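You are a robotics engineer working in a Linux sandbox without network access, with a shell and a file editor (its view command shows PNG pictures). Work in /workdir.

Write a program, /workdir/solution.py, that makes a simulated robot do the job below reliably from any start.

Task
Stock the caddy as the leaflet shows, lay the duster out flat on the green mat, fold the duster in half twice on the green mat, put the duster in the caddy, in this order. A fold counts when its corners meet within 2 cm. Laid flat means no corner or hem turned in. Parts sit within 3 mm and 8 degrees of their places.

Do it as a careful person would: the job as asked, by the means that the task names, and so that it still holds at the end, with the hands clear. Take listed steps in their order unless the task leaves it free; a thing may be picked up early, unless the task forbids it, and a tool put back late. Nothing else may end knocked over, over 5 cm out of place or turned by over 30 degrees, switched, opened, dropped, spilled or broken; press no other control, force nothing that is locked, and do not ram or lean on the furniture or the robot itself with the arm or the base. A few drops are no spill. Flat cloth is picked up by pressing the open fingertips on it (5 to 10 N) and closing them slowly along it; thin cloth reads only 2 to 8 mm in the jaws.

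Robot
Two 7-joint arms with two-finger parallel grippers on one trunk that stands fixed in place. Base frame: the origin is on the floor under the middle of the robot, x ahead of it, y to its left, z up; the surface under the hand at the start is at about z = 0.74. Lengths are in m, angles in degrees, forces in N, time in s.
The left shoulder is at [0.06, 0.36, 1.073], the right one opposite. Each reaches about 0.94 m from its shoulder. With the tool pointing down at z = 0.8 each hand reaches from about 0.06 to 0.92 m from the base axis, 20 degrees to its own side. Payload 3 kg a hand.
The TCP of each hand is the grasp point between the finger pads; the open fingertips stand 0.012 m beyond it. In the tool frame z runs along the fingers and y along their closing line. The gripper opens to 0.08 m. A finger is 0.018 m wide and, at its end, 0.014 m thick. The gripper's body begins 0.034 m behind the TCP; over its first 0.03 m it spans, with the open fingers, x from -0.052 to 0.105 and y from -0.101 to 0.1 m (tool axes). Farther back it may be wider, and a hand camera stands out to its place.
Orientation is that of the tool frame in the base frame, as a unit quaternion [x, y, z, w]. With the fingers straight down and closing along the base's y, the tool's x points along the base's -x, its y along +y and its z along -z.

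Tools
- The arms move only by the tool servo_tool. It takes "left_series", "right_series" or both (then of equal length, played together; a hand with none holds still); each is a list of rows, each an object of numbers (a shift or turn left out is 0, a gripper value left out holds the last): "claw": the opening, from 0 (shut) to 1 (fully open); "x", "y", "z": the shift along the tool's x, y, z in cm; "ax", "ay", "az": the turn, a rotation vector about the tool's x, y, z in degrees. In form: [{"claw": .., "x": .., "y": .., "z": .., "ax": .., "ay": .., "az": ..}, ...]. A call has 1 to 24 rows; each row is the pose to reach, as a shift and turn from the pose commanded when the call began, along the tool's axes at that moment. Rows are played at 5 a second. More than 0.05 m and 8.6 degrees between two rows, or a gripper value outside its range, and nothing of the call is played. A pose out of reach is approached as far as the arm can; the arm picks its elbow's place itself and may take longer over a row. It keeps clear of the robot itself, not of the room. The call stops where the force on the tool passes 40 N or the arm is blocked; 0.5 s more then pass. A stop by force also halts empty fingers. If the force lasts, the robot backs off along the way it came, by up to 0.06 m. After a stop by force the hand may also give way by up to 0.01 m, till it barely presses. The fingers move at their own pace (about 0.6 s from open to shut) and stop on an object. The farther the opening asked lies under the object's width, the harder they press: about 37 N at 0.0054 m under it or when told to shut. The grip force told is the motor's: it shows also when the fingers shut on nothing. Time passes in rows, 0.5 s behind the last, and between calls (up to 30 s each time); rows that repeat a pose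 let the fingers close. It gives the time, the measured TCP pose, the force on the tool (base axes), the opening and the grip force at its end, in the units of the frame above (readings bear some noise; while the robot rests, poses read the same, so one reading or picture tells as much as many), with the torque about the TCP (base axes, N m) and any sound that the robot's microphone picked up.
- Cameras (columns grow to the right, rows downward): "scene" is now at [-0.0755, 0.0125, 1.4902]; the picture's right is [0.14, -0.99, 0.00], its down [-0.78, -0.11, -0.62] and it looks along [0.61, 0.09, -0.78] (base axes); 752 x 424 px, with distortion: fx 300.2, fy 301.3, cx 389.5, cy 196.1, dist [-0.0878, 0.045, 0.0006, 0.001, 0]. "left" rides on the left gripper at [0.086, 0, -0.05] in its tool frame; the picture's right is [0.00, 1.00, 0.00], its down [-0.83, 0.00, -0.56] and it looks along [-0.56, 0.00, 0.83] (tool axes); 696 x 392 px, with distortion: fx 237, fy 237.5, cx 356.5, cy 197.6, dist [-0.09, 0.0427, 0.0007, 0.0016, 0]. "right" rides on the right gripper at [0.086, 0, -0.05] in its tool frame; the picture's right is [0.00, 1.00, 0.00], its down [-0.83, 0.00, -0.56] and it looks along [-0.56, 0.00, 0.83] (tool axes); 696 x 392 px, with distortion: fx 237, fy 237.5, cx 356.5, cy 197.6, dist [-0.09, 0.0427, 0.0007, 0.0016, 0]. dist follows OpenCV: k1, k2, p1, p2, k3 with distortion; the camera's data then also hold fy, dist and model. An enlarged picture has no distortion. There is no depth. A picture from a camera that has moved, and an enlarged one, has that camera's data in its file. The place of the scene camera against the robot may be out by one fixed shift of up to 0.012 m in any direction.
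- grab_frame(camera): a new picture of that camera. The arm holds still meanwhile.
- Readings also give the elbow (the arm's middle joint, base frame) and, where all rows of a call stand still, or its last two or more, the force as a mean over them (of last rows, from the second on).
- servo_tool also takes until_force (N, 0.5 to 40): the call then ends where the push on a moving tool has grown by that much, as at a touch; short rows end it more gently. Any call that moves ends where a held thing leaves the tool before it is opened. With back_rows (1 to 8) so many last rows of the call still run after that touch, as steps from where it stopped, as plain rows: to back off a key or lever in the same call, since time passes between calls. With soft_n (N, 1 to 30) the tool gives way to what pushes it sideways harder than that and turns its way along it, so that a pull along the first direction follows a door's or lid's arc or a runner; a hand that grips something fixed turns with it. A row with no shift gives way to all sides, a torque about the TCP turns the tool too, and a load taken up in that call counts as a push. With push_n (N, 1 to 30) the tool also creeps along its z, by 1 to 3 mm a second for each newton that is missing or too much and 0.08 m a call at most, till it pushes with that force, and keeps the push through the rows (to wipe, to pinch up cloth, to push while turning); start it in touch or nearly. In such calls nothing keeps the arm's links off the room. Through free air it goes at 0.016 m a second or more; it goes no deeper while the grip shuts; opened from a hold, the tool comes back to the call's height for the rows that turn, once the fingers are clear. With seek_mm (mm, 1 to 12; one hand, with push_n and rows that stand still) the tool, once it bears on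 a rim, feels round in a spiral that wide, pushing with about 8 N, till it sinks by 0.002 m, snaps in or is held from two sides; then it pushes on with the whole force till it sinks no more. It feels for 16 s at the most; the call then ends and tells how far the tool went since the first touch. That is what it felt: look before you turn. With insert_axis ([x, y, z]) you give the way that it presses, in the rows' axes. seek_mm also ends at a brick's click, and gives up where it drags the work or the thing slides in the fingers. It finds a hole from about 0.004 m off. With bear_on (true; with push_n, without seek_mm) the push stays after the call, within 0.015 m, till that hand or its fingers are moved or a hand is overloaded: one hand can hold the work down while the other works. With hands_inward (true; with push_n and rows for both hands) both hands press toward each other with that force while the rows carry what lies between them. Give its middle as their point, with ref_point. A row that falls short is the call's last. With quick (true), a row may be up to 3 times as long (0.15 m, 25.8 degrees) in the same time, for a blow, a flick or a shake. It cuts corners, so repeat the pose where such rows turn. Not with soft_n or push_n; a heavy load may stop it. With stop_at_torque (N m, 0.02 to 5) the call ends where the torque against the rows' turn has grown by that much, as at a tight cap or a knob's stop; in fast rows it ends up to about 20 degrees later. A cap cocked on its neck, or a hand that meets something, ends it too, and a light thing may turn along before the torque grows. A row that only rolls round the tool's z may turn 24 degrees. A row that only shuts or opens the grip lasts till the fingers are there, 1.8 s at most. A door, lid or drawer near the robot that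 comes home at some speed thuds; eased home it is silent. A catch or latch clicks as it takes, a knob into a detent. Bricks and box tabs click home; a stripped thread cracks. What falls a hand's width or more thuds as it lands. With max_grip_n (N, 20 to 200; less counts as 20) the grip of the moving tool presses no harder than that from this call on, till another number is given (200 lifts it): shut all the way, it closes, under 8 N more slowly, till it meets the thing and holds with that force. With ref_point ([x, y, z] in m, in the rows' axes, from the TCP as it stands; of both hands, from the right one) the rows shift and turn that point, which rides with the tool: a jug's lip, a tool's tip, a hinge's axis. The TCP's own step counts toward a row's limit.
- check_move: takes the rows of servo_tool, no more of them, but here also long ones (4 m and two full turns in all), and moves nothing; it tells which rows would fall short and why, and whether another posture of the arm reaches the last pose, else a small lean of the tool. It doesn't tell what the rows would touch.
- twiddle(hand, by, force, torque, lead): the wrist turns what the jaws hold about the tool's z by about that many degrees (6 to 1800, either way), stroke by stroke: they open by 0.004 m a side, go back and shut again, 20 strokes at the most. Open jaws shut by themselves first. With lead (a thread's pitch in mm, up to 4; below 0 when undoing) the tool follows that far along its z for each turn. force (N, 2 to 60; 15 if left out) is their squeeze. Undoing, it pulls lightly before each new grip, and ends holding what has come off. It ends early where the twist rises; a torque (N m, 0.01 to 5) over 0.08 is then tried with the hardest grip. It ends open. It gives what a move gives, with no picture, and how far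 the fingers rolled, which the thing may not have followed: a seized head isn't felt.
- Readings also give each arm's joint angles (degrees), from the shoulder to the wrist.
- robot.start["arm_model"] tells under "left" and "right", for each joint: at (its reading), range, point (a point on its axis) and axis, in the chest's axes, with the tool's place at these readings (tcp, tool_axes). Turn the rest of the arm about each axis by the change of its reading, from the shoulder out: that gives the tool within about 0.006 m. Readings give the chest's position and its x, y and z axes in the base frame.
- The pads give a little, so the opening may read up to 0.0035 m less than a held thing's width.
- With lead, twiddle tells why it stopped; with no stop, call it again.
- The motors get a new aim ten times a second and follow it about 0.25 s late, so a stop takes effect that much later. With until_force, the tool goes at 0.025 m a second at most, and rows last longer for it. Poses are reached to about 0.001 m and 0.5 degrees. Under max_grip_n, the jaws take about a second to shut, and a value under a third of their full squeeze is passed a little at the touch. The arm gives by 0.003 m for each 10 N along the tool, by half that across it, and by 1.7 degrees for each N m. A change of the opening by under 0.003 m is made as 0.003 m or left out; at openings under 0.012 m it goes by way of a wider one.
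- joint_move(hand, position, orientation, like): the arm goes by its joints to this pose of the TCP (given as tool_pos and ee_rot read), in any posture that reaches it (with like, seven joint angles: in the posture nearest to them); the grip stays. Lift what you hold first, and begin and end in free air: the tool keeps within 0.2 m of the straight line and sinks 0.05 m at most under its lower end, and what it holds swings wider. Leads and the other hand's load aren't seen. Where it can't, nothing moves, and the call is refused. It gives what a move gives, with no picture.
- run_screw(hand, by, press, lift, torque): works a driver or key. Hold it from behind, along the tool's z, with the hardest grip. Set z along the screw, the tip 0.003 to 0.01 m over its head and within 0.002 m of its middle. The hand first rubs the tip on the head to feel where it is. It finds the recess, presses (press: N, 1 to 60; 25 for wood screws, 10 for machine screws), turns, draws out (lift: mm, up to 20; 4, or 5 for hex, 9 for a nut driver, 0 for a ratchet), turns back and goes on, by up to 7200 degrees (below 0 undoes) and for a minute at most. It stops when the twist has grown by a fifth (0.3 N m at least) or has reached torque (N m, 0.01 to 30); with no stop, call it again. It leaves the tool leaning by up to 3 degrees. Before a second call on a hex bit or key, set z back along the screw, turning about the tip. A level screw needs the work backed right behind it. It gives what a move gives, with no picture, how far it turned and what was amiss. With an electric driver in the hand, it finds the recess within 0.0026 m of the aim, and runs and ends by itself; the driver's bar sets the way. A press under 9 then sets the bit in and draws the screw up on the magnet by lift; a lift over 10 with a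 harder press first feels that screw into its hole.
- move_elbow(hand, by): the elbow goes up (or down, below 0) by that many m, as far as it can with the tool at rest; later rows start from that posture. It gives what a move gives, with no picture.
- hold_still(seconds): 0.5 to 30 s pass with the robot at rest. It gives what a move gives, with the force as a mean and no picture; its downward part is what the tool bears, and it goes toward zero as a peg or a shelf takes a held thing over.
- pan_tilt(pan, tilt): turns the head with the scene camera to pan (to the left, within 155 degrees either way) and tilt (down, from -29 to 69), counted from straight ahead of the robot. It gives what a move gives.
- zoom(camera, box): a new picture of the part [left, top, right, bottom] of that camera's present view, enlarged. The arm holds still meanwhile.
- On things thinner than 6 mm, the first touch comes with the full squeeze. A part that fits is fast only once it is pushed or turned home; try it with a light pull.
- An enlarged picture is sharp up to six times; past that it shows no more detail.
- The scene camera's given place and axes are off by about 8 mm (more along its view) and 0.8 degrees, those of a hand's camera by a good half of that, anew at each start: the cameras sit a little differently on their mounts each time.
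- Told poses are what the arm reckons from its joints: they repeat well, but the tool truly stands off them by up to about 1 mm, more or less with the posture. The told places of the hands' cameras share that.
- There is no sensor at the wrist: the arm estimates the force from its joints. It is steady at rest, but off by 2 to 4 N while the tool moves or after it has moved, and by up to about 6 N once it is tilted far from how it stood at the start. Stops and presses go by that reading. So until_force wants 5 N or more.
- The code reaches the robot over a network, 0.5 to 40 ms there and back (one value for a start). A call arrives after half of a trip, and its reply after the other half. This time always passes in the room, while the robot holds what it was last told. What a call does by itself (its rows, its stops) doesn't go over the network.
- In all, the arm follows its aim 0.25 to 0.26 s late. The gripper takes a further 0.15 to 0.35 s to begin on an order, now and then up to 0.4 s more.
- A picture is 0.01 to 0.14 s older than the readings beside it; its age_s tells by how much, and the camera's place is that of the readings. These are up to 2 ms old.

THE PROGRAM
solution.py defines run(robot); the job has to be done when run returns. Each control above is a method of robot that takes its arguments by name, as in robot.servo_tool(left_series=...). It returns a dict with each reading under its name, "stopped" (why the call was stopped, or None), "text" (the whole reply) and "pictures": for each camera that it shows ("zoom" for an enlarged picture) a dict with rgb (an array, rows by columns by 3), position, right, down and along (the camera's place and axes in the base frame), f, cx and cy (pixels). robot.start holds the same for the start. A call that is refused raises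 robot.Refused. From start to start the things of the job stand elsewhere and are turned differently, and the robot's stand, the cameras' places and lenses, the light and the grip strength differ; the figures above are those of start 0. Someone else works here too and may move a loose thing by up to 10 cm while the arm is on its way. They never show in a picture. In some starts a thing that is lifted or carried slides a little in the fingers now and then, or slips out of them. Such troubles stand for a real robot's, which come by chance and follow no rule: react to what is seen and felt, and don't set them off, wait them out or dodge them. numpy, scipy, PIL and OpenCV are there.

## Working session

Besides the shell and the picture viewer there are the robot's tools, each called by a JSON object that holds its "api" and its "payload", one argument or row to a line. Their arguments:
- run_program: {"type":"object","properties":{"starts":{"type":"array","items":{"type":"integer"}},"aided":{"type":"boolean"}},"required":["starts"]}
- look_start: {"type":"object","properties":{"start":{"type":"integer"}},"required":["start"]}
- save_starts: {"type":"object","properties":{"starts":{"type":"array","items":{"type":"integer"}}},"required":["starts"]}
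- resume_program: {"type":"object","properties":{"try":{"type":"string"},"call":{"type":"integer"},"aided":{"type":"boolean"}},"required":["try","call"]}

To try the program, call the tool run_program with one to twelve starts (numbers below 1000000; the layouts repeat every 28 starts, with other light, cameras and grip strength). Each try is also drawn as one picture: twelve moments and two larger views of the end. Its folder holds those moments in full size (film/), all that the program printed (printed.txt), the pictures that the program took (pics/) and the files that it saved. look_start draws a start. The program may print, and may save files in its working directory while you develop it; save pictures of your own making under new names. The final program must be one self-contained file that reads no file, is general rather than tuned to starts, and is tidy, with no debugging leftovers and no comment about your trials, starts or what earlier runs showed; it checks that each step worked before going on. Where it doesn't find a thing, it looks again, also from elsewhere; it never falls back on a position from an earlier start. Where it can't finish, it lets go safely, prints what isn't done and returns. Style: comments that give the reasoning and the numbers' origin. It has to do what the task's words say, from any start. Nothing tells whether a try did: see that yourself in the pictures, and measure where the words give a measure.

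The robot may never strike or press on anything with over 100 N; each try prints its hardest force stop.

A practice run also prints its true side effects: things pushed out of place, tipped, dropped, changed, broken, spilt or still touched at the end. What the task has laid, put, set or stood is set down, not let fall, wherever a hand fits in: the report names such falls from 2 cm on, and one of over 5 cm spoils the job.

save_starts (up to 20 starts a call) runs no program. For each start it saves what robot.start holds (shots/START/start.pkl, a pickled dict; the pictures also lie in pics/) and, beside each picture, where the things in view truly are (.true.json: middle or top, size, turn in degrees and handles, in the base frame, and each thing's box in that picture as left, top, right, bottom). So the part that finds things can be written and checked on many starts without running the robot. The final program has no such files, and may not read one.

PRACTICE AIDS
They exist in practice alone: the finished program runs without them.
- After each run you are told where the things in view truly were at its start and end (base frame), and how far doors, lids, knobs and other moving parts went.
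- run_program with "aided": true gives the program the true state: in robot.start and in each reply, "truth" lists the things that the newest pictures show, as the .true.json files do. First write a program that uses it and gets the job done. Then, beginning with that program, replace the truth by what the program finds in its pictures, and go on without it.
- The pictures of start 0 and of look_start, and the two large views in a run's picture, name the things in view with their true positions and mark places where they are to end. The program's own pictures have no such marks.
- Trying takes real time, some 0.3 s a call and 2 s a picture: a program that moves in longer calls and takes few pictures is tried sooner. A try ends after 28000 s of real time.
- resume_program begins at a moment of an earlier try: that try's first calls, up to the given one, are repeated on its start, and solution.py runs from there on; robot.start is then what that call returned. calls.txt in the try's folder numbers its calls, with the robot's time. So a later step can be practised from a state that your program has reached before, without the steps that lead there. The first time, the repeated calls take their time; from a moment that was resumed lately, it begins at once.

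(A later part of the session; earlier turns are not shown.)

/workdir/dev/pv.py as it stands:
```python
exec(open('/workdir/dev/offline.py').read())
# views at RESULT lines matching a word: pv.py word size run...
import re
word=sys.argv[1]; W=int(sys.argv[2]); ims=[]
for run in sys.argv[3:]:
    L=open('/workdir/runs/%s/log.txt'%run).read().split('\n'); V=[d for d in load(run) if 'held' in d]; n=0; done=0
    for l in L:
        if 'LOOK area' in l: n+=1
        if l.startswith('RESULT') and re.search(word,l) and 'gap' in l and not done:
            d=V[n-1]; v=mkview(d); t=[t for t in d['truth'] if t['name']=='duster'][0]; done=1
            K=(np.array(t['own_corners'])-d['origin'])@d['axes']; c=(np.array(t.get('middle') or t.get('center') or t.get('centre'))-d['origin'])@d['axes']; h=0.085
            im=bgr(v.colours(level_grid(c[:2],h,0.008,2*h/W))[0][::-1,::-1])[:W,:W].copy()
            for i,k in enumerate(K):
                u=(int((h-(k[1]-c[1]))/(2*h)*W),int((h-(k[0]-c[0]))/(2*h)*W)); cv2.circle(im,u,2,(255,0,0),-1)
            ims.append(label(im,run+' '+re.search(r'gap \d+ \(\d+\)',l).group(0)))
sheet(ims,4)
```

View /workdir/view/m.png

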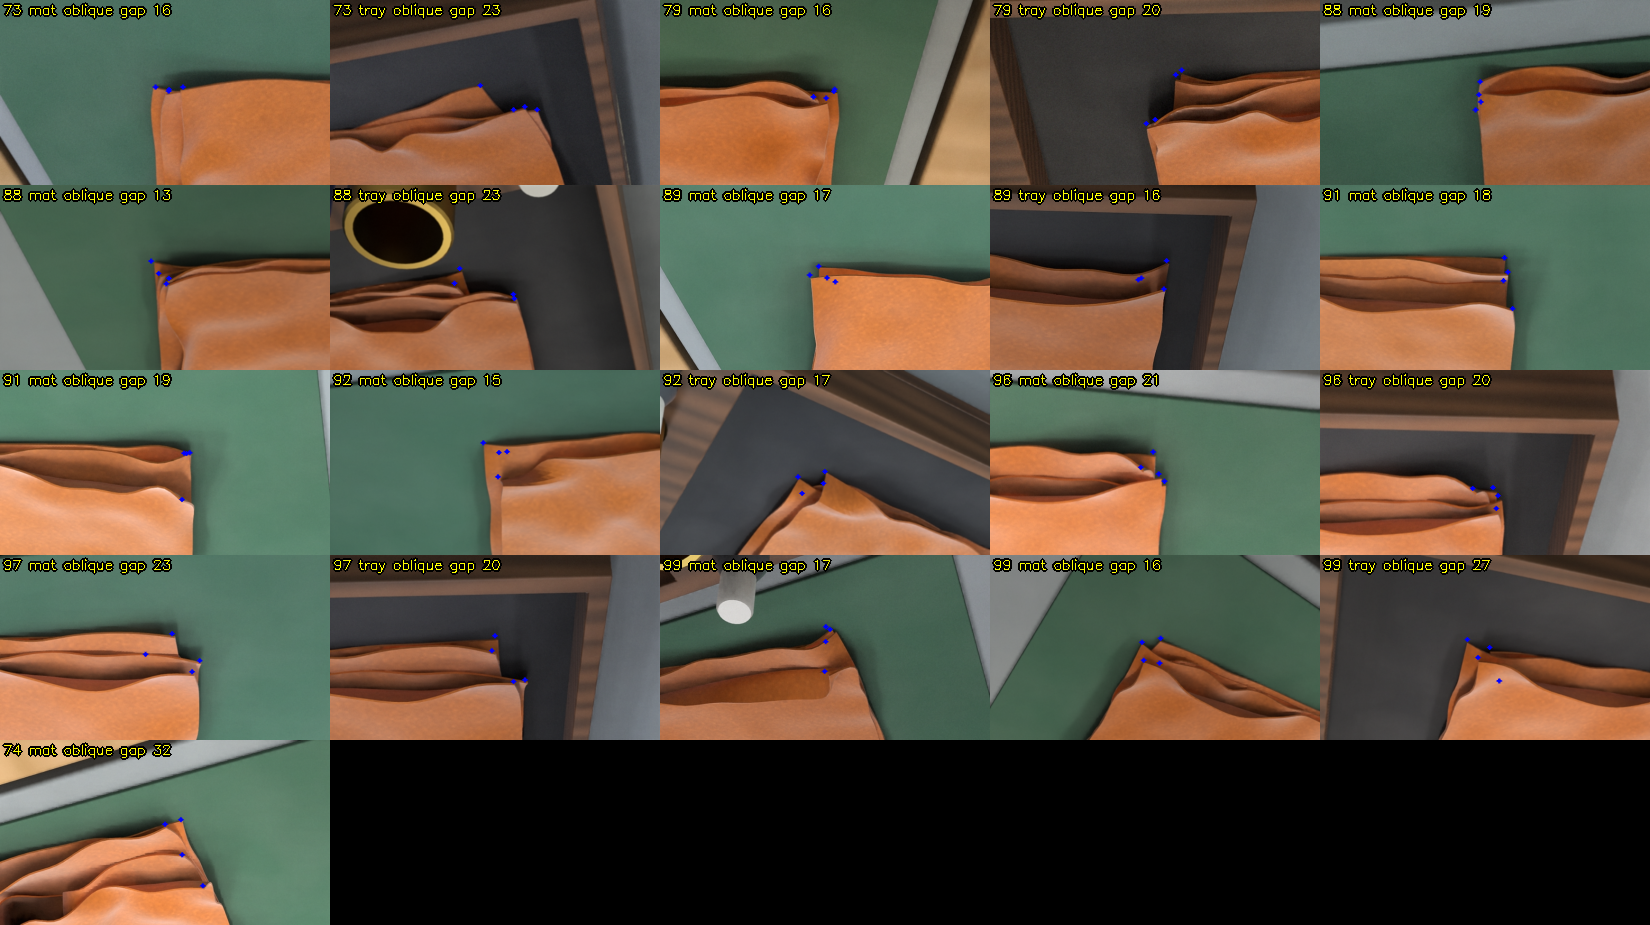

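```bash
cd /workdir; diff src_bak_085/65_duster.py src/65_duster.py | head -230; head -1 runs/085_start*/log.txt; ls dev/w*.py; cat dev/w3.py dev/w4.py
```

```text
67a68,77
> def splayed(paths):
>     """The paths of two hands that lean away from each other, about their closing lines and fingertips.
>     That parts the wrists by 5 cm, while the fingertips still bear with nearly all their width."""
>     def leaning(p, R, mate):
>         S = spin(-6 * R[:, 0] @ unit(p - mate), R[:, 1]) @ R
>         return p + TIP * (R[:, 2] - S[:, 2]) + 0.0005 * UP, S
> 
>     return [[leaning(p, R, mate) for (p, R), (mate, _) in zip(path, mates)] for path, mates in (paths, paths[::-1])]
> 
> 
91c101,102
<     LIMIT = 7   # the highest cost that is taken on: some 4 mm are then left to the nearest thing
---
>     LIMIT = 7    # the highest cost that is taken on: some 4 mm are then left to the nearest thing
>     MOVES = 50   # how often it is lifted and laid down at the most; laying it out takes about six
101a113
>         self.moves = 0       # and how many there have been in all
106c118
<         for _ in range(5):
---
>         while self.moves < self.MOVES - 6:
110c122,123
<         raise Unfinished("the duster won't stay folded")
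---
>             self.moves += 1
>         raise Unfinished("its corners won't stay together")
120c133,142
<         suit it best; and for each of its grips that hand, its poses and its first posture."""
---
>         suit it best; and for each of its grips that hand, its poses and its first posture.
>         Where no option comes easily to two hands, they may be crowding each other."""
>         least, picks = self.assign(options, opening)
>         if len(options[0]) == 2 and least.min() > 4:
>             costs, others = self.assign([splayed(option) for option in options], opening)
>             for i in np.flatnonzero(costs + 0.5 < least):
>                 least[i], picks[i] = costs[i] + 0.5, others[i]
>         return least, picks
> 
>     def assign(self, options, opening):
126c148,149
<             weighed[hand, j, flip] = (paths, *rig.weigh(hand, paths, opening))
---
>             costs, postures = rig.weigh(hand, paths, opening, enough=20)
>             weighed[hand, j, flip] = paths, costs, postures, rig.arms[hand].balls(postures.reshape(-1, 7)).reshape(*postures.shape[:2], -1, 3)
129,133c152,157
<             paths, costs, postures = zip(*(weighed[key] for key in zip(hands, range(count), flips)))
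<             if count == 2:
<                 gaps = arms_apart(*(rig.arms[hand].balls(q.reshape(-1, 7)) for hand, q in zip(hands, postures)))
<                 gap, berth = np.reshape(gaps, (2, len(options), -1)).min(2)
<                 costs += (np.maximum(np.interp(gap, [-0.1, 0.008, 0.02, 0.045], [100, 5.5, 4.5, 0]), np.interp(berth, [-0.03, 0.005, 0.03], [6.2, 4.8, 0])),)
---
>             paths, costs, postures, balls = zip(*(weighed[key] for key in zip(hands, range(count), flips)))
>             hopeful = np.max(costs, 0) < np.minimum(least, 20)
>             if count == 2 and hopeful.any():
>                 gap, berth = np.zeros((2, len(options)))
>                 gap[hopeful], berth[hopeful] = np.reshape(arms_apart(*(np.concatenate(each[hopeful]) for each in balls)), (2, hopeful.sum(), -1)).min(2)
>                 costs += (np.maximum(np.interp(gap, [-0.1, 0.008, 0.02, 0.045], [100, 5.5, 4.5, 0]), np.interp(berth, [-0.03, 0, 0.008, 0.03], [7.2, 5.8, 4.2, 0])),)
290d313
<             tips = [Tip(shape.nearest(corner), unit(shape.middle - corner), 1) for corner in shape.corners]
292c315
<                 yield self.by_tips([tips[k], tips[k - 3]], SQUARE)
---
>                 yield self.by_corners(k)
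318a342,344
>     def by_corners(self, side):
>         return self.by_tips([self.shape.corner_tip(side), self.shape.corner_tip(side - 3)], SQUARE)
> 
332c358,360
<         moves = itertools.chain(self.hem_moves() if self.rounds else [], self.tip_moves())
---
>         # Folded once, it falls open when its upper half is lifted by the corners.
>         unfolding = [self.by_corners(self.shape.facing(-self.creases[0]))] if len(self.creases) == 1 else []
>         moves = itertools.chain(unfolding, self.hem_moves() if self.rounds else [], self.tip_moves())
401,402c429
<         shape, under = self.shape, len(self.creases)
<         skim, press = SKIM + under * LAYER, PRESS + under * PRESSED_LAYER + 0.0004
---
>         shape = self.shape
404,407c431,433
<             corner, outward = shape.corners[k], unit(unit(shape.sides[k - 1]) - unit(shape.sides[k]))
<             if all(outward @ crease < 0 for crease in self.creases):
<                 points = [(corner - 0.055 * outward, skim), (corner - 0.013 * outward, skim - 0.001), (corner - 0.012 * outward, press)]
<                 self.leave(self.reach(points, heading(outward) + np.array([0, 45, -45, 22, -22, 90, 68, -68]), 0.002))
---
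>             corner, outward = shape.corners[k], shape.outwards[k]
>             points = [(corner - inset * outward, z) for inset, z in ((0.055, SKIM), (0.013, SKIM - 0.001), (0.012, PRESS + 0.0004))]
>             self.leave(self.reach(points, heading(outward) + np.array([0, 45, -45, 22, -22, 90, 68, -68]), 0.002))
432c458
<         would take both. A fingertip draws the upper one back."""
---
>         would take both. A fingertip draws the upper one back, by twice as much as it may overhang."""
436c462
<         self.leave(self.reach([(start, SKIM + LAYER), (start, low), (start - 0.045 * outward, low)], heading(outward) + np.arange(0, 180, 30), 0.002))
---
>         self.leave(self.reach([(start, SKIM + LAYER), (start, low), (start - 0.07 * outward, low)], heading(outward) + np.arange(0, 180, 30), 0.002))
476,477c502,504
<         self.misses = 0
<         for _ in range(40):
---
>         """After a miss, as of a fold that the arms couldn't make, it is laid down anew in any case."""
>         self.misses = min(self.misses, 1)
>         while self.moves < self.MOVES:
482c509,511
<             if self.outcome is TRIANGLE and self.shape.area < 0.535 * SIDE ** 2 and self.misses % 2 == 0:
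---
>             if self.outcome is TRIANGLE and self.shape.area < 0.4 * SIDE ** 2:
>                 self.setbacks = 2   # it has rolled up instead, and hides its apex
>             elif self.outcome is TRIANGLE and self.shape.area < 0.535 * SIDE ** 2 and self.misses % 2 == 0:
486c515,516
<         raise Unfinished("the duster won't lie flat")
---
>             self.moves += 1
>         raise Unfinished("it won't lie flat")
568a599,627
>     def halved(self):
>         """Whether the first fold runs down the middle. Corners that miss each other widen their end of
>         the outline by half as much, and the second fold will hide two of them."""
>         ends = np.sort(self.shape.lengths)[:2]
>         return self.neat(SIDE, 0.003) and ends[1] < SIDE / 2 + 0.008 and ends[1] - ends[0] < 0.011
> 
>     def corner_gap(self):
>         """How far the top layer's corner is from the three under it. The outline can't tell: it may lie
>         within it, or stand up. A second view, aslant from outside, gives its place in space."""
>         rig, shape, caddy, axes = self.rig, self.shape, self.stocking.caddy, np.array(self.creases)
>         outward = -unit(axes.sum(0))
>         corner = shape.corners[np.argmax(shape.corners @ outward)]
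>         corner = at(corner, caddy.floor(corner) + 0.001)
>         target = at(corner[:2] - 0.012 * outward, 0.01)
>         # The sight rises at some 40 degrees, and mustn't pass the stocked parts.
>         sights = {side: target + np.linspace(0.05, 0.11, 7)[:, None] * at(way(side), 0.85) for side in heading(outward) + np.arange(-45, 46, 15)}
>         clear = [side for side, sight in sights.items() if all(solid.distance(sight).min() > 0.015 for solid in rig.solids.values())]
>         aslant = look_from(rig, HANDS, target, 0.25, clear or list(sights), (-28, -20, -10), FULL_OPENING)
>         aslant = rig.zoom(aslant, target + list(itertools.product((-0.035, 0.035), (-0.035, 0.035), (-0.006, 0.012))))
>         above, beside = (stacked_corners(view, caddy, corner, axes) for view in (shape.view, aslant))
>         if not above or not beside:
>             return np.inf
>         top = crossing(shape.view.position, above[0], aslant.position, beside[0])
>         return max(length(top - point) for point in beside[1:])
> 
>     def quartered(self, leeway):
>         """The corners have to meet within 2 cm, and their gap is read to about 2 mm."""
>         return self.neat(SIDE / 2, leeway) and self.corner_gap() < 0.018
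> 
574,575c633,634
<                 return self.neat(SIDE / 2) and self.on_mat()
<             if not ((self.neat(SIDE, 0.002) and self.fold_second()) if self.creases else (self.flat() and self.fold_first())):
---
>                 return self.on_mat() and self.quartered(0.003)
>             if not ((self.halved() and self.fold_second()) if self.creases else (self.flat() and self.fold_first())):
577,578d635
<             if len(self.creases) == 1 and not self.misses and self.neat(SIDE, 0.01):
<                 self.iron()
610,611c667,668
<                 return self.neat(SIDE / 2, 0.007)
<             if not self.neat(SIDE / 2, 0.004):
---
>                 return self.quartered(0.007)
>             if not self.neat(SIDE / 2, 0.005):
==> runs/085_start28/log.txt <==
VARIANT 2 stock=False, cap=1150, again=True, top=0.065

==> runs/085_start31/log.txt <==
VARIANT 2 stock=False, cap=1150, again=True, top=0.065

==> runs/085_start34/log.txt <==
VARIANT 1 stock=False, cap=1150, again=True, top=0.095

==> runs/085_start37/log.txt <==
VARIANT 2 stock=False, cap=1150, again=True, top=0.065

==> runs/085_start38/log.txt <==
VARIANT 0 stock=False, cap=1150, again=True, top=0.075

==> runs/085_start39/log.txt <==
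VARIANT 3 stock=False, cap=1150, again=True, top=0.085

==> runs/085_start42/log.txt <==
VARIANT 3 stock=False, cap=1150, again=True, top=0.085

==> runs/085_start44/log.txt <==
VARIANT 0 stock=False, cap=1150, again=True, top=0.075

==> runs/085_start47/log.txt <==
VARIANT 0 stock=False, cap=1150, again=True, top=0.075

==> runs/085_start52/log.txt <==
VARIANT 3 stock=False, cap=1150, again=True, top=0.085

==> runs/085_start54/log.txt <==
VARIANT 1 stock=False, cap=1150, again=True, top=0.095

==> runs/085_start55/log.txt <==
VARIANT 1 stock=False, cap=1150, again=True, top=0.095
dev/w1.py
dev/w2.py
dev/w3.py
dev/w4.py
dev/w5.py
dev/who.py

# experiments on the stow: where the stack is gripped, and whether the inner finger stays put
MODE = dict(sync=False)
DEV.update(sync2=False)
_pinch0 = _pinch
def _pinch(self, hand, grip, low):
    if not (MODE["sync"] and grip.edge): return _pinch0(self, hand, grip, low)
    rig = self.rig
    touched = rig.glide({hand: [low]}, 0.02, ease=1, until_force=8)
    p, R = rig.pose(hand)
    p = p - (0.0025 if touched else SKIM - PRESS) * UP
    slide, n = at(grip.point - landing(grip), 0), int(grip.opening / 0.0034)
    shares = [(0, 0)] * 3 + [(np.clip((k - 1.5) / n, 0, 1 - 0.005 / grip.opening), min(1, k / n)) for k in range(1, n + 4)]
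    r = rig.play({hand: [(p + slid * slide, R, (1 - shut) * grip.opening) for slid, shut in shares]})
    rig.set_opening([hand], 0, 3)
    rig.glide({hand: [(rig.pose(hand)[0] + 0.001 * UP, R)]}, ease=1)
    return self.has_cloth(hand)
_fs = Duster.fold_second
def fs(self):
    MODE["sync"] = DEV["sync2"]; log("RESULT sync2", MODE["sync"])
    try: return _fs(self)
    finally: MODE["sync"] = False
Duster.fold_second = fs
def phase(d, hand, tag, shot=False):
    rig = d.rig; rig.truth = None; rig.call("grab_frame", camera=hand)
    p, R = rig.pose(hand)
    if shot:
        v = rig.look("scene"); z = rig.zoom(v, [p + [x, y, h] for x in (-.1, .1) for y in (-.1, .1) for h in (-.17, .03)])
        d.nshot = getattr(d, "nshot", 0) + 1; cv2.imwrite("hang%d.jpg" % d.nshot, z.rgb.astype(np.uint8)[..., ::-1])
    if not thing(rig, "duster"): return log("RESULT     ", tag, "no truth")
    K = corners(rig)[d.order] * 1000; D = K[:, None] - K; fwd = unit(R[:2, 1]) * d.sign
    log("RESULT      %s gap %d w %.1f" % (tag, np.linalg.norm(D, axis=2).max(), 1000 * rig.opening(hand)), ' '.join('(%d,%d,z%d)' % ((a - 1000 * p)[:2] @ fwd, (a - 1000 * p)[:2] @ leftward(fwd), a[2]) for a in K), "tcp z %d" % (1000 * p[2]))
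def hoist(self, where, tray, sync=True, hold=0.034, extra=0.0, tilt=0):
    shape, caddy, choices = self.shape, self.stocking.caddy, []
    log("RESULT TRIAL", where, "tray" if tray else "mat", "sync" if sync else "slide", hold, extra, tilt, "from tray" if shape.middle[1] > 0.2 else "")
    middle = caddy.place(caddy.TRAY_MIDDLE - [0.012, 0], 0)[:2] if tray else np.array([0.0, 0.0])
    floor = FELT if tray else MAT_TOP; low = SKIM + floor - MAT_TOP + 3 * LAYER + 0.01 * bool(tilt)
    if where == "crease":
        side = shape.facing(self.creases[1]); edge, inward, half, facings = shape.middles[side], leftward(unit(shape.sides[side])), SIDE / 4, (90, -90) if tray else (0, 90, 180, -90)
    else:
        edge = shape.corners[np.argmax(shape.corners @ sum(self.creases) * (1 if where == "closed" else -1))]
        inward, half, facings = unit(shape.middle - edge), SIDE / math.sqrt(8), (135, 45, -135, -45)
    grip, hang = hem_grip(shape.nearest(edge), inward, hold), 2 * half - hold
    if where == "open": grip = hem_grip(edge + 0.003 * inward, inward, hold)
    for onward in (way(caddy.turn + facing) for facing in facings):
        for extra_turn in (0, 360, -360):
            turn, top = wrap(heading(onward) - heading(-inward)) + extra_turn, hang + TIP + RIM + 0.012 + extra
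            if abs(turn) > 200: continue
            end, back = middle + (half - hold + 0.018) * onward, grip.point + 0.02 * inward
            if tray and where != "crease": end = end + [0.012, 0] - 0.014 * onward
            over = end - (hang + 0.02) * onward
            steps = [(grip.point - 0.004 * inward, 0.036, 0), (back, hang + 0.01, 0), (back, top, 0), ((back + over) / 2, top, turn / 2), (over, top, turn)]
            steps += [(end - before * onward, z, turn, -tilt * share) for before, z, share in ((hang + 0.02, floor + hang + 0.035, 0), (hang + 0.008, floor + hang + 0.004, 0), (0.045, low + 0.025, 0.8), (0.015, low + 0.003, 1), (0, low, 1))]
            choices.append((grip, steps, [way(heading(crease) + turn) for crease in self.creases], 0.01 * abs(turn)))
    costs, picks = self.rate([[stations(grip, steps)] for grip, steps, _, _ in choices])
    best = np.argmin(costs + [c[3] for c in choices]); log("        hoist costs", costs.round(1))
    if costs[best] > self.LIMIT: return log("RESULT   infeasible")
    (grip, _, creases, _), hands = choices[best], picks[best]; hand, path, _ = hands[0]
    self.sign = np.sign(path[0][1][:2, 1] @ -inward)
    MODE["sync"] = sync
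    try: taken = self.take([grip], hands)
    finally: MODE["sync"] = False
    if not taken:
        log("RESULT   not taken"); self.look(shape.middle); return
    phase(self, hand, "pinch")
    ok = self.carry({hand: path[1:6]}, 0.1, ease=4, rest=4)
    phase(self, hand, "top  ", True)
    if ok:
        self.carry({hand: path[6:]}, 0.08, ease=3); phase(self, hand, "laid ")
        self.let_go([hand]); self.creases = creases
    else: self.put_back(hands)
    self.look(middle if ok else shape.middle); stack(self, "  " + where)
    if where == "open": self.pat()
def put_away(self):
    for trial in DEV["trials"]:
        if self.rig.last["t"] > DEV["cap"] + 330 or not 0.2 < self.shape.area / SIDE ** 2 < 0.31: break
        hoist(self, *trial[:2], **(trial[2] if len(trial) > 2 else {}))
    return True
Duster.put_away = put_away
_run3 = run
def run(robot):
    truth = {t["name"]: t for t in robot.start.get("truth") or []}
    if any(t["centre"][0] < (0.28 if "wax" in n else 0.3) for n, t in truth.items() if n in NAMES[1:3]):
        DEV.update(cloth=False, scap=700); log("STOCK ONLY")
        TRUTH.update({n: t for n, t in truth.items() if n in NAMES})
        try: return _run(robot)
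        finally: dump()
    _run3(robot)

# close views of the loose corners; another round after each stow
DEV.update(again=False, top=0.085, speed=0.07, close=True, extra=0.005)
def closeups(d, tag):
    try: closeups_(d, tag)
    except Exception as e: log('closeups failed', repr(e))
def closeups_(d, tag):
    if not DEV["close"] or len(d.creases) != 2: return
    rig, s, (u, v) = d.rig, d.shape, d.creases
    c = s.corners[np.argmin(s.corners @ (u + v))]; out = unit(-u - v); target = at(c - 0.012 * out, 0.01)
    pts = [target + [x, y, z] for x in (-.035, .035) for y in (-.035, .035) for z in (-0.006, 0.012)]
    if s.view is None: return
    rig.tag = tag + " down"; rig.zoom(rig.look(s.view.camera), pts); VIEWS[-1]["creases"] = (u, v, c)
    rig.tag = tag + " oblique"
    view = look_from(rig, HANDS, target, 0.25, sides=heading(out) + np.arange(-45, 46, 15), leans=(-28, -20, -10), opening=FULL_OPENING)
    rig.zoom(view, pts); VIEWS[-1]["creases"] = (u, v, c); rig.tag = ""
_pat4 = Duster.pat
def pat4(self):
    _pat4(self)
    if _neat(self, SIDE / 2, 0.008): closeups(self, "mat")
Duster.pat = pat4
def neat4(self, long, leeway=0.0):
    if not _neat(self, long, leeway): log("RESULT NOT NEAT", long, leeway, "area %.3f" % (self.shape.area / SIDE ** 2), (self.shape.lengths * 1000).round())
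    return _neat(self, long, leeway + DEV["extra"])
Duster.neat = neat4
_pa = Duster.put_away
def pa(self):
    r = _pa(self); log("RESULT put away", r, "t %.0f" % self.rig.last["t"])
    if r: closeups(self, "tray")
    if r and DEV["again"] and self.rig.last["t"] < DEV["cap"] - 350:
        self.look(self.shape.middle); return False
    return r
Duster.put_away = pa
_f4 = Duster.fold
def f4(self, choices, speed, *a):
    if len(self.creases) == 2:
        speed = DEV["speed"]
        choices = [([(g, [(xy, z + DEV["top"] - 0.085 if z > 0.079 else z, t) for xy, z, t in steps]) for g, steps in moves], c, p) for moves, c, p in choices]
    return _f4(self, choices, speed, *a)
Duster.fold = f4
_iron4 = Duster.iron
def iron4(self):
    _iron4(self)
    if self.creases: log("FOLD1 ironed", self.creases[-1])
Duster.iron = iron4
```

```bash
cd /workdir; grep -l "RESULT TRIAL" runs/*/log.txt | head -30; for f in $(grep -l "RESULT TRIAL" runs/*/log.txt); do echo == $f; grep -E "RESULT" $f | cut -c8-150; done | head -150
```

```text
runs/081_start31/log.txt
runs/081_start36/log.txt
runs/081_start38/log.txt
runs/081_start40/log.txt
runs/081_start49/log.txt
runs/084_start31/log.txt
runs/084_start38/log.txt
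runs/084_start40/log.txt
runs/084_start53/log.txt
runs/084_start76/log.txt
== runs/081_start31/log.txt
fold2 gap 36 (29) (0,0,z6) (0,-1,z8) (-7,-7,z9) (-1,21,z31) area 0.269 [133, 132, 128, 127] [1, 12, 1, 2]
  skim gap 10 (10) (0,0,z6) (0,-1,z8) (-7,-7,z9) (-6,-7,z11) area 0.270 [133, 130, 128, 128] [2, 9, 1, 2]
  press[0.012, 0] gap 10 (10) (0,0,z6) (-1,-1,z8) (-7,-7,z8) (-6,-7,z11) area 0.270 [133, 131, 128, 128] [2, 9, 1, 2]
TRIAL 1 0.034 4 turn 15
stow gap 12 (12) (0,0,z4) (-6,5,z7) (-10,5,z8) (-9,5,z10) area 0.232 [135, 113, 125, 107] [3, 6, 1, 3]
TRIAL 1 -0.03 0 turn -1
stow gap 72 (72) (0,0,z11) (-61,-20,z8) (-69,4,z3) (-71,5,z6) area 0.206 [152, 97, 118, 96] [8, 6, 2, 4]
TRIAL 2 0.034 4 turn -1
stow gap 57 (57) (0,0,z15) (-32,19,z8) (-45,34,z14) (-45,32,z17) area 0.224 [117, 127, 138, 113] [13, 19, 12, 17]
TRIAL 1 0.034 1.5 turn -2
stow gap 76 (76) (0,0,z15) (-56,42,z6) (-59,42,z8) (-61,45,z10) area 0.231 [96, 119, 155, 123] [10, 15, 12, 16]
TRIAL 2 0.034 1.5 turn 8
stow gap 55 (54) (0,0,z15) (-30,28,z6) (-44,29,z3) (-47,27,z3) area 0.228 [118, 121, 143, 114] [12, 20, 11, 13]
TRIAL 0 0.034 4 turn 1
stow gap 40 (39) (0,0,z16) (-15,8,z7) (-33,8,z5) (-38,9,z6) area 0.241 [128, 119, 140, 115] [13, 13, 9, 11]
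TRAY (1, 0.034, 4)
stow gap 62 (61) (0,0,z16) (-36,33,z9) (-51,27,z10) (-54,29,z11) area 0.259 [129, 124, 147, 118] [18, 19, 3, 15]
  skim gap 61 (61) (0,0,z16) (-36,33,z9) (-51,27,z10) (-53,28,z12) area 0.261 [132, 125, 145, 118] [18, 19, 3, 13]
== runs/081_start36/log.txt
fold2 gap 32 (25) (0,0,z2) (-1,-6,z3) (-7,10,z3) (-4,18,z24) area 0.268 [134, 128, 127, 130] [7, 1, 2, 1]
  skim gap 22 (18) (0,0,z2) (-1,-7,z3) (-7,9,z3) (-5,8,z18) area 0.268 [133, 128, 127, 129] [7, 1, 1, 0]
  press[0.012, 0] gap 22 (18) (0,0,z2) (-1,-7,z3) (-8,9,z3) (-7,9,z16) area 0.269 [134, 128, 127, 130] [7, 1, 2, 1]
TRIAL 2 0.034 4 turn 12
stow gap 27 (25) (0,0,z2) (9,-3,z3) (4,14,z7) (9,21,z15) area 0.260 [134, 123, 125, 131] [6, 7, 7, 2]
TRIAL 1 0.034 4 turn 0
stow gap 20 (15) (0,0,z3) (-2,1,z3) (-3,14,z6) (0,15,z17) area 0.243 [129, 122, 125, 113] [1, 4, 2, 1]
TRIAL 1 -0.03 0 turn 1
stow gap 61 (60) (0,0,z2) (1,-16,z3) (37,-28,z3) (-18,-6,z12) area 0.222 [128, 142, 153, 74] [1, 20, 11, 15]
TRIAL 2 0.034 1.5 turn 4
stow gap 144 (143) (0,0,z3) (7,-38,z2) (11,-91,z2) (-48,37,z24) area 0.208 [137, 63, 106, 171] [15, 11, 4, 2]
TRIAL 1 0.034 1.5 turn 17
stow gap 160 (160) (0,0,z3) (2,-81,z3) (-24,-106,z11) (-50,51,z18) area 0.235 [112, 32, 159, 172] [3, 8, 11, 3]
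TRIAL 0 0.034 4 turn 3
stow gap 99 (99) (0,0,z9) (27,-14,z3) (-10,-50,z3) (34,38,z3) area 0.251 [135, 196, 123, 103] [12, 18, 35, 12]
TRAY (2, 0.034, 4)
stow gap 101 (101) (0,0,z6) (38,-45,z7) (-60,-63,z6) (-20,12,z7) area 0.318 [153, 147, 99, 190] [15, 16, 13, 16]
  skim gap 101 (101) (0,0,z6) (38,-45,z7) (-60,-63,z6) (-20,12,z7) area 0.312 [160, 154, 91, 180] [11, 20, 12, 14]
== runs/081_start38/log.txt
fold2 gap 23 (9) (0,0,z3) (-4,1,z8) (-5,3,z16) (-2,8,z25) area 0.270 [134, 130, 130, 128] [5, 7, 1, 2]
  skim gap 17 (6) (0,0,z3) (-4,1,z8) (-5,3,z16) (-4,3,z20) area 0.269 [134, 128, 130, 128] [5, 7, 1, 3]
  press[0.012, 0] gap 14 (6) (0,0,z4) (-4,1,z7) (-6,2,z13) (-4,3,z17) area 0.271 [134, 129, 130, 128] [3, 6, 1, 2]
TRIAL 1 0.034 1.5 turn 8
stow gap 20 (10) (0,0,z3) (-1,-6,z4) (-8,-6,z13) (-7,-6,z21) area 0.265 [139, 126, 129, 122] [2, 12, 2, 2]
TRIAL 2 0.034 1.5 turn -2
stow gap 25 (13) (0,0,z4) (3,-8,z7) (11,-7,z19) (7,-8,z27) area 0.266 [131, 127, 127, 132] [4, 3, 2, 2]
TRIAL 1 0.034 4 turn -1
stow gap 29 (29) (0,0,z4) (0,-4,z11) (15,-2,z20) (-3,20,z20) area 0.259 [137, 120, 122, 131] [8, 3, 2, 4]
TRIAL 2 0.034 4 turn -5
stow gap 36 (33) (0,0,z5) (12,-8,z11) (23,-11,z12) (4,15,z26) area 0.257 [131, 127, 118, 139] [14, 4, 8, 5]
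TRIAL 1 -0.03 0 turn -6
stow gap 32 (31) (0,0,z5) (12,-13,z7) (22,-22,z12) (-5,-8,z8) area 0.213 [72, 109, 163, 143] [3, 11, 7, 26]
TRIAL 0 0.034 4 turn -4
stow gap 103 (103) (0,0,z3) (-12,-41,z2) (5,-103,z4) (-40,-74,z3) area 0.241 [129, 160, 119, 107] [2, 24, 20, 22]
TRAY (1, 0.034, 4)
stow gap 199 (197) (0,0,z6) (-75,-117,z7) (-31,-194,z30) (-71,-44,z10) area 0.348 [170, 211, 161, 152] [18, 34, 15, 43]
  skim gap 199 (197) (0,0,z6) (-75,-117,z7) (-31,-194,z30) (-71,-44,z10) area 0.344 [179, 208, 158, 138] [20, 36, 14, 40]
== runs/081_start40/log.txt
fold2 gap 21 (11) (0,0,z4) (-1,1,z4) (-3,5,z12) (-3,10,z22) area 0.268 [135, 130, 127, 126] [6, 3, 1, 1]
  skim gap 17 (9) (0,0,z4) (-1,1,z4) (-4,5,z12) (-5,8,z18) area 0.268 [136, 130, 126, 126] [5, 4, 1, 0]
  press[0.012, 0] gap 14 (8) (0,0,z3) (-1,1,z4) (-5,5,z10) (-5,7,z15) area 0.269 [136, 130, 127, 126] [4, 4, 1, 0]
TRIAL 1 0.034 1.5 turn 10
stow gap 15 (11) (0,0,z4) (2,-9,z3) (1,-10,z8) (-2,-11,z14) area 0.262 [136, 124, 125, 126] [2, 5, 2, 1]
TRIAL 2 0.034 1.5 turn 0
stow gap 17 (13) (0,0,z5) (6,-12,z4) (3,-11,z10) (-4,-4,z16) area 0.268 [140, 123, 124, 136] [6, 9, 9, 4]
TRIAL 1 0.034 4 turn 0
stow gap 29 (29) (0,0,z6) (0,-6,z9) (-2,11,z11) (-9,20,z16) area 0.274 [140, 125, 122, 141] [14, 1, 2, 0]
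TRIAL 2 0.034 4 turn -3
stow gap 24 (23) (0,0,z11) (11,-7,z8) (17,-4,z13) (11,15,z15) area 0.255 [141, 118, 121, 135] [8, 11, 11, 9]
TRIAL 1 -0.03 0 turn 0
stow gap 49 (49) (0,0,z7) (10,-8,z6) (46,-17,z5) (5,-15,z11) area 0.210 [85, 88, 148, 178] [11, 9, 11, 36]
TRIAL 0 0.034 4 turn -5
stow gap 90 (90) (0,0,z3) (-16,-11,z4) (13,-11,z7) (-65,32,z3) area 0.227 [137, 137, 146, 80] [9, 25, 6, 20]
TRAY (1, 0.034, 4)
stow gap 154 (154) (0,0,z10) (-24,-30,z9) (13,-63,z7) (-35,83,z7) area 0.268 [83, 167, 125, 176] [21, 19, 26, 19]
  skim gap 154 (154) (0,0,z10) (-24,-30,z9) (13,-63,z7) (-35,83,z7) area 0.271 [82, 167, 126, 179] [21, 17, 27, 18]
== runs/081_start49/log.txt
fold2 gap 24 (18) (0,0,z3) (0,0,z4) (0,-6,z4) (-1,11,z21) area 0.273 [131, 131, 130, 132] [2, 6, 1, 2]
  skim gap 16 (8) (0,0,z3) (0,0,z4) (0,-5,z4) (-2,3,z18) area 0.273 [131, 130, 130, 132] [2, 6, 1, 2]
  press[0.012, 0] gap 14 (9) (0,0,z3) (0,0,z3) (-4,-7,z3) (0,1,z14) area 0.272 [132, 132, 130, 129] [1, 10, 1, 2]
TRIAL 1 -0.03 0 turn 11
TRIAL 1 0.034 1.5 turn 11
stow gap 16 (10) (0,0,z3) (1,-4,z3) (1,-8,z3) (7,0,z16) area 0.260 [129, 127, 129, 125] [2, 1, 1, 1]
TRIAL 2 0.034 1.5 turn 0
stow gap 18 (11) (0,0,z3) (0,-5,z2) (-1,-7,z3) (-1,3,z17) area 0.263 [134, 124, 126, 131] [5, 8, 2, 3]
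TRIAL 1 0.034 4 turn 0
stow gap 32 (30) (0,0,z3) (0,-1,z3) (3,-2,z3) (5,27,z15) area 0.262 [131, 124, 124, 133] [6, 2, 1, 1]
TRIAL 2 0.034 4 turn 2
stow gap 39 (37) (0,0,z3) (-1,-1,z3) (16,-10,z3) (2,24,z16) area 0.269 [130, 122, 128, 144] [14, 1, 6, 3]
TRIAL 0 0.034 4 turn 2
stow gap 40 (40) (0,0,z3) (-15,-22,z7) (1,-39,z3) (3,-19,z21) area 0.272 [130, 126, 131, 143] [12, 9, 6, 8]
TRAY (2, 0.034, 4)
stow gap 82 (82) (0,0,z7) (28,-21,z7) (73,-36,z7) (60,-12,z19) area 0.292 [129, 140, 133, 155] [13, 19, 18, 21]
  skim gap 83 (83) (0,0,z7) (30,-22,z7) (72,-39,z7) (58,-15,z19) area 0.307 [140, 152, 126, 153] [12, 20, 19, 18]
== runs/084_start31/log.txt
sync2 False
fold2 gap 14 (13) (0,0,z5) (-1,2,z4) (-5,-9,z8) (-1,0,z11) area 0.273 [134, 132, 129, 129] [2, 10, 1, 1]
  pat gap 16 (15) (0,0,z4) (-2,2,z3) (-6,-10,z3) (5,-1,z9) area 0.272 [133, 132, 130, 128] [2, 8, 1, 2]
TRIAL open mat sync 0.034 0.0 0 
     pinch gap 22 w 2.3 (18,-2,z2) (17,-5,z3) (0,0,z4) (0,7,z8) tcp z 17
     top   gap 209 w 2.3 (86,-67,z13) (90,-61,z17) (0,1,z183) (0,8,z188) tcp z 196
     laid  gap 109 w 2.3 (-76,-70,z4) (-74,-67,z3) (0,1,z11) (0,7,z16) tcp z 24
  open gap 118 (117) (0,0,z4) (0,-3,z4) (-23,-115,z4) (-16,-116,z14) area 0.360 [123, 181, 133, 176] [9, 5, 0, 4]
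  pat gap 128 (128) (0,0,z4) (0,-2,z4) (-29,-125,z3) (-20,-121,z9) area 0.373 [123, 177, 135, 188] [7, 2, 0, 5]
== runs/084_start38/log.txt
sync2 True
fold2 gap 20 (18) (0,0,z7) (-1,5,z12) (5,8,z19) (6,17,z16) area 0.271 [127, 132, 130, 134] [5, 1, 5, 5]
  pat gap 12 (12) (0,0,z6) (-2,5,z10) (0,2,z11) (3,11,z8) area 0.267 [127, 131, 130, 131] [6, 1, 4, 4]
TRIAL crease tray sync 0.034 0.04 0 
     pinch gap 16 w 4.8 (-102,59,z4) (-100,61,z10) (-103,59,z11) (-87,58,z8) tcp z 16
     top   gap 67 w 2.6 (17,49,z45) (16,53,z60) (-10,59,z60) (-14,68,z100) tcp z 184
     laid  gap 33 w 2.6 (-73,46,z8) (-76,55,z10) (-103,53,z7) (-73,66,z16) tcp z 28
  crease gap 35 (35) (0,0,z7) (-9,-8,z10) (-7,-34,z8) (-18,-14,z16) area 0.217 [117, 118, 120, 119] [9, 15, 3, 11]
== runs/084_start40/log.txt
sync2 False
fold2 gap 30 (25) (0,0,z6) (-4,-2,z7) (-12,2,z7) (-4,22,z24) area 0.271 [138, 129, 127, 127] [4, 4, 1, 2]
  pat gap 17 (12) (0,0,z6) (-3,-2,z7) (-11,1,z5) (-6,9,z18) area 0.270 [137, 129, 128, 126] [3, 4, 1, 2]
TRIAL crease tray sync 0.034 0.04 0 
     pinch gap 21 w 2.3 (-93,58,z6) (-95,62,z7) (-86,72,z5) (-76,66,z16) tcp z 16
     top   gap 50 w 2.3 (2,47,z56) (-6,54,z55) (-26,61,z79) (-31,47,z92) tcp z 184
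     laid  gap 35 w 2.3 (-99,52,z10) (-107,56,z10) (-82,76,z7) (-75,64,z23) tcp z 28
  crease gap 34 (32) (0,0,z10) (-4,-7,z10) (-22,16,z7) (-12,23,z22) area 0.281 [153, 129, 122, 135] [19, 5, 1, 3]
== runs/084_start53/log.txt
sync2 True
fold2 gap 22 (18) (0,0,z3) (-5,9,z6) (12,6,z19) (6,12,z15) area 0.271 [137, 130, 130, 127] [8, 9, 2, 4]
  pat gap 22 (19) (0,0,z3) (-6,9,z6) (12,4,z16) (4,9,z9) area 0.271 [136, 128, 130, 129] [8, 7, 2, 3]
TRIAL crease mat sync 0.034 0.0 0 
     pinch gap 20 w 10.5 (-99,60,z3) (-99,62,z4) (-101,44,z15) (-95,53,z9) tcp z 16
     top   gap 57 w 10.5 (22,53,z7) (0,64,z21) (-15,53,z34) (-21,58,z44) tcp z 143
     laid  gap 60 w 10.5 (-49,38,z4) (-105,62,z5) (-95,51,z13) (-91,59,z14) tcp z 24
  crease gap 60 (60) (0,0,z4) (-21,-55,z4) (-12,-46,z12) (-20,-43,z14) area 0.254 [131, 125, 130, 120] [3, 8, 2, 3]
TRIAL open mat sync 0.034 0.0 0 
     pinch gap 65 w 2.1 (-28,-18,z3) (31,7,z7) (0,2,z10) (1,6,z15) tcp z 17
     top   gap 228 w 2.1 (110,-39,z3) (137,-27,z15) (1,2,z190) (0,6,z194) tcp z 196
     laid  gap 72 w 2.1 (-50,-41,z2) (-21,-26,z3) (1,2,z17) (0,6,z22) tcp z 24
  open gap 73 (72) (0,0,z2) (-8,-27,z3) (-2,-68,z10) (-6,-71,z16) area 0.256 [125, 104, 151, 148] [14, 6, 15, 7]
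  pat gap 105 (105) (0,0,z2) (-9,-31,z3) (7,-85,z9) (-20,-102,z3) area 0.287 [125, 124, 145, 160] [7, 2, 13, 4]
TRIAL closed mat sync 0.034 0.0 0 
     pinch gap 97 w 2.7 (-94,34,z3) (-112,19,z3) (-137,-35,z9) (-164,-33,z3) tcp z 16
     top   gap 100 w 2.7 (20,59,z80) (4,37,z62) (11,11,z9) (-25,1,z13) tcp z 196
     laid  gap 95 w 2.9 (-68,63,z3) (-99,40,z5) (-150,15,z5) (-152,28,z8) tcp z 23
  closed gap 113 (112) (0,0,z3) (-13,-38,z4) (-42,-86,z7) (-56,-95,z16) area 0.312 [122, 168, 128, 148] [4, 4, 10, 4]
== runs/084_start76/log.txt
sync2 True
fold2 gap 27 (26) (0,0,z3) (-1,2,z3) (4,-9,z14) (4,17,z20) area 0.269 [129, 127, 127, 137] [6, 4, 0, 0]
  pat gap 23 (23) (0,0,z3) (-1,2,z3) (4,-10,z11) (1,12,z16) area 0.271 [128, 127, 129, 137] [6, 4, 0, 1]
TRIAL open tray sync 0.034 0.0 0 
     pinch gap 30 w 1.9 (25,-7,z3) (22,-10,z3) (0,0,z18) (0,-14,z20) tcp z 17
     top   gap 236 w 1.9 (143,-10,z10) (139,-10,z14) (0,1,z196) (0,-14,z197) tcp z 195
     laid  gap 36 w 1.9 (-21,-10,z7) (-24,-13,z7) (0,1,z30) (0,-14,z32) tcp z 28
```

```bash
cd /workdir; python3 dev/pv.py "stow" 400 086_start73 086_start79 086_start89 086_start92 086_start96 086_start97 086_start99 085_start31 085_start34 085_start37 085_start39 085_start55
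```

```text
(no output)
```

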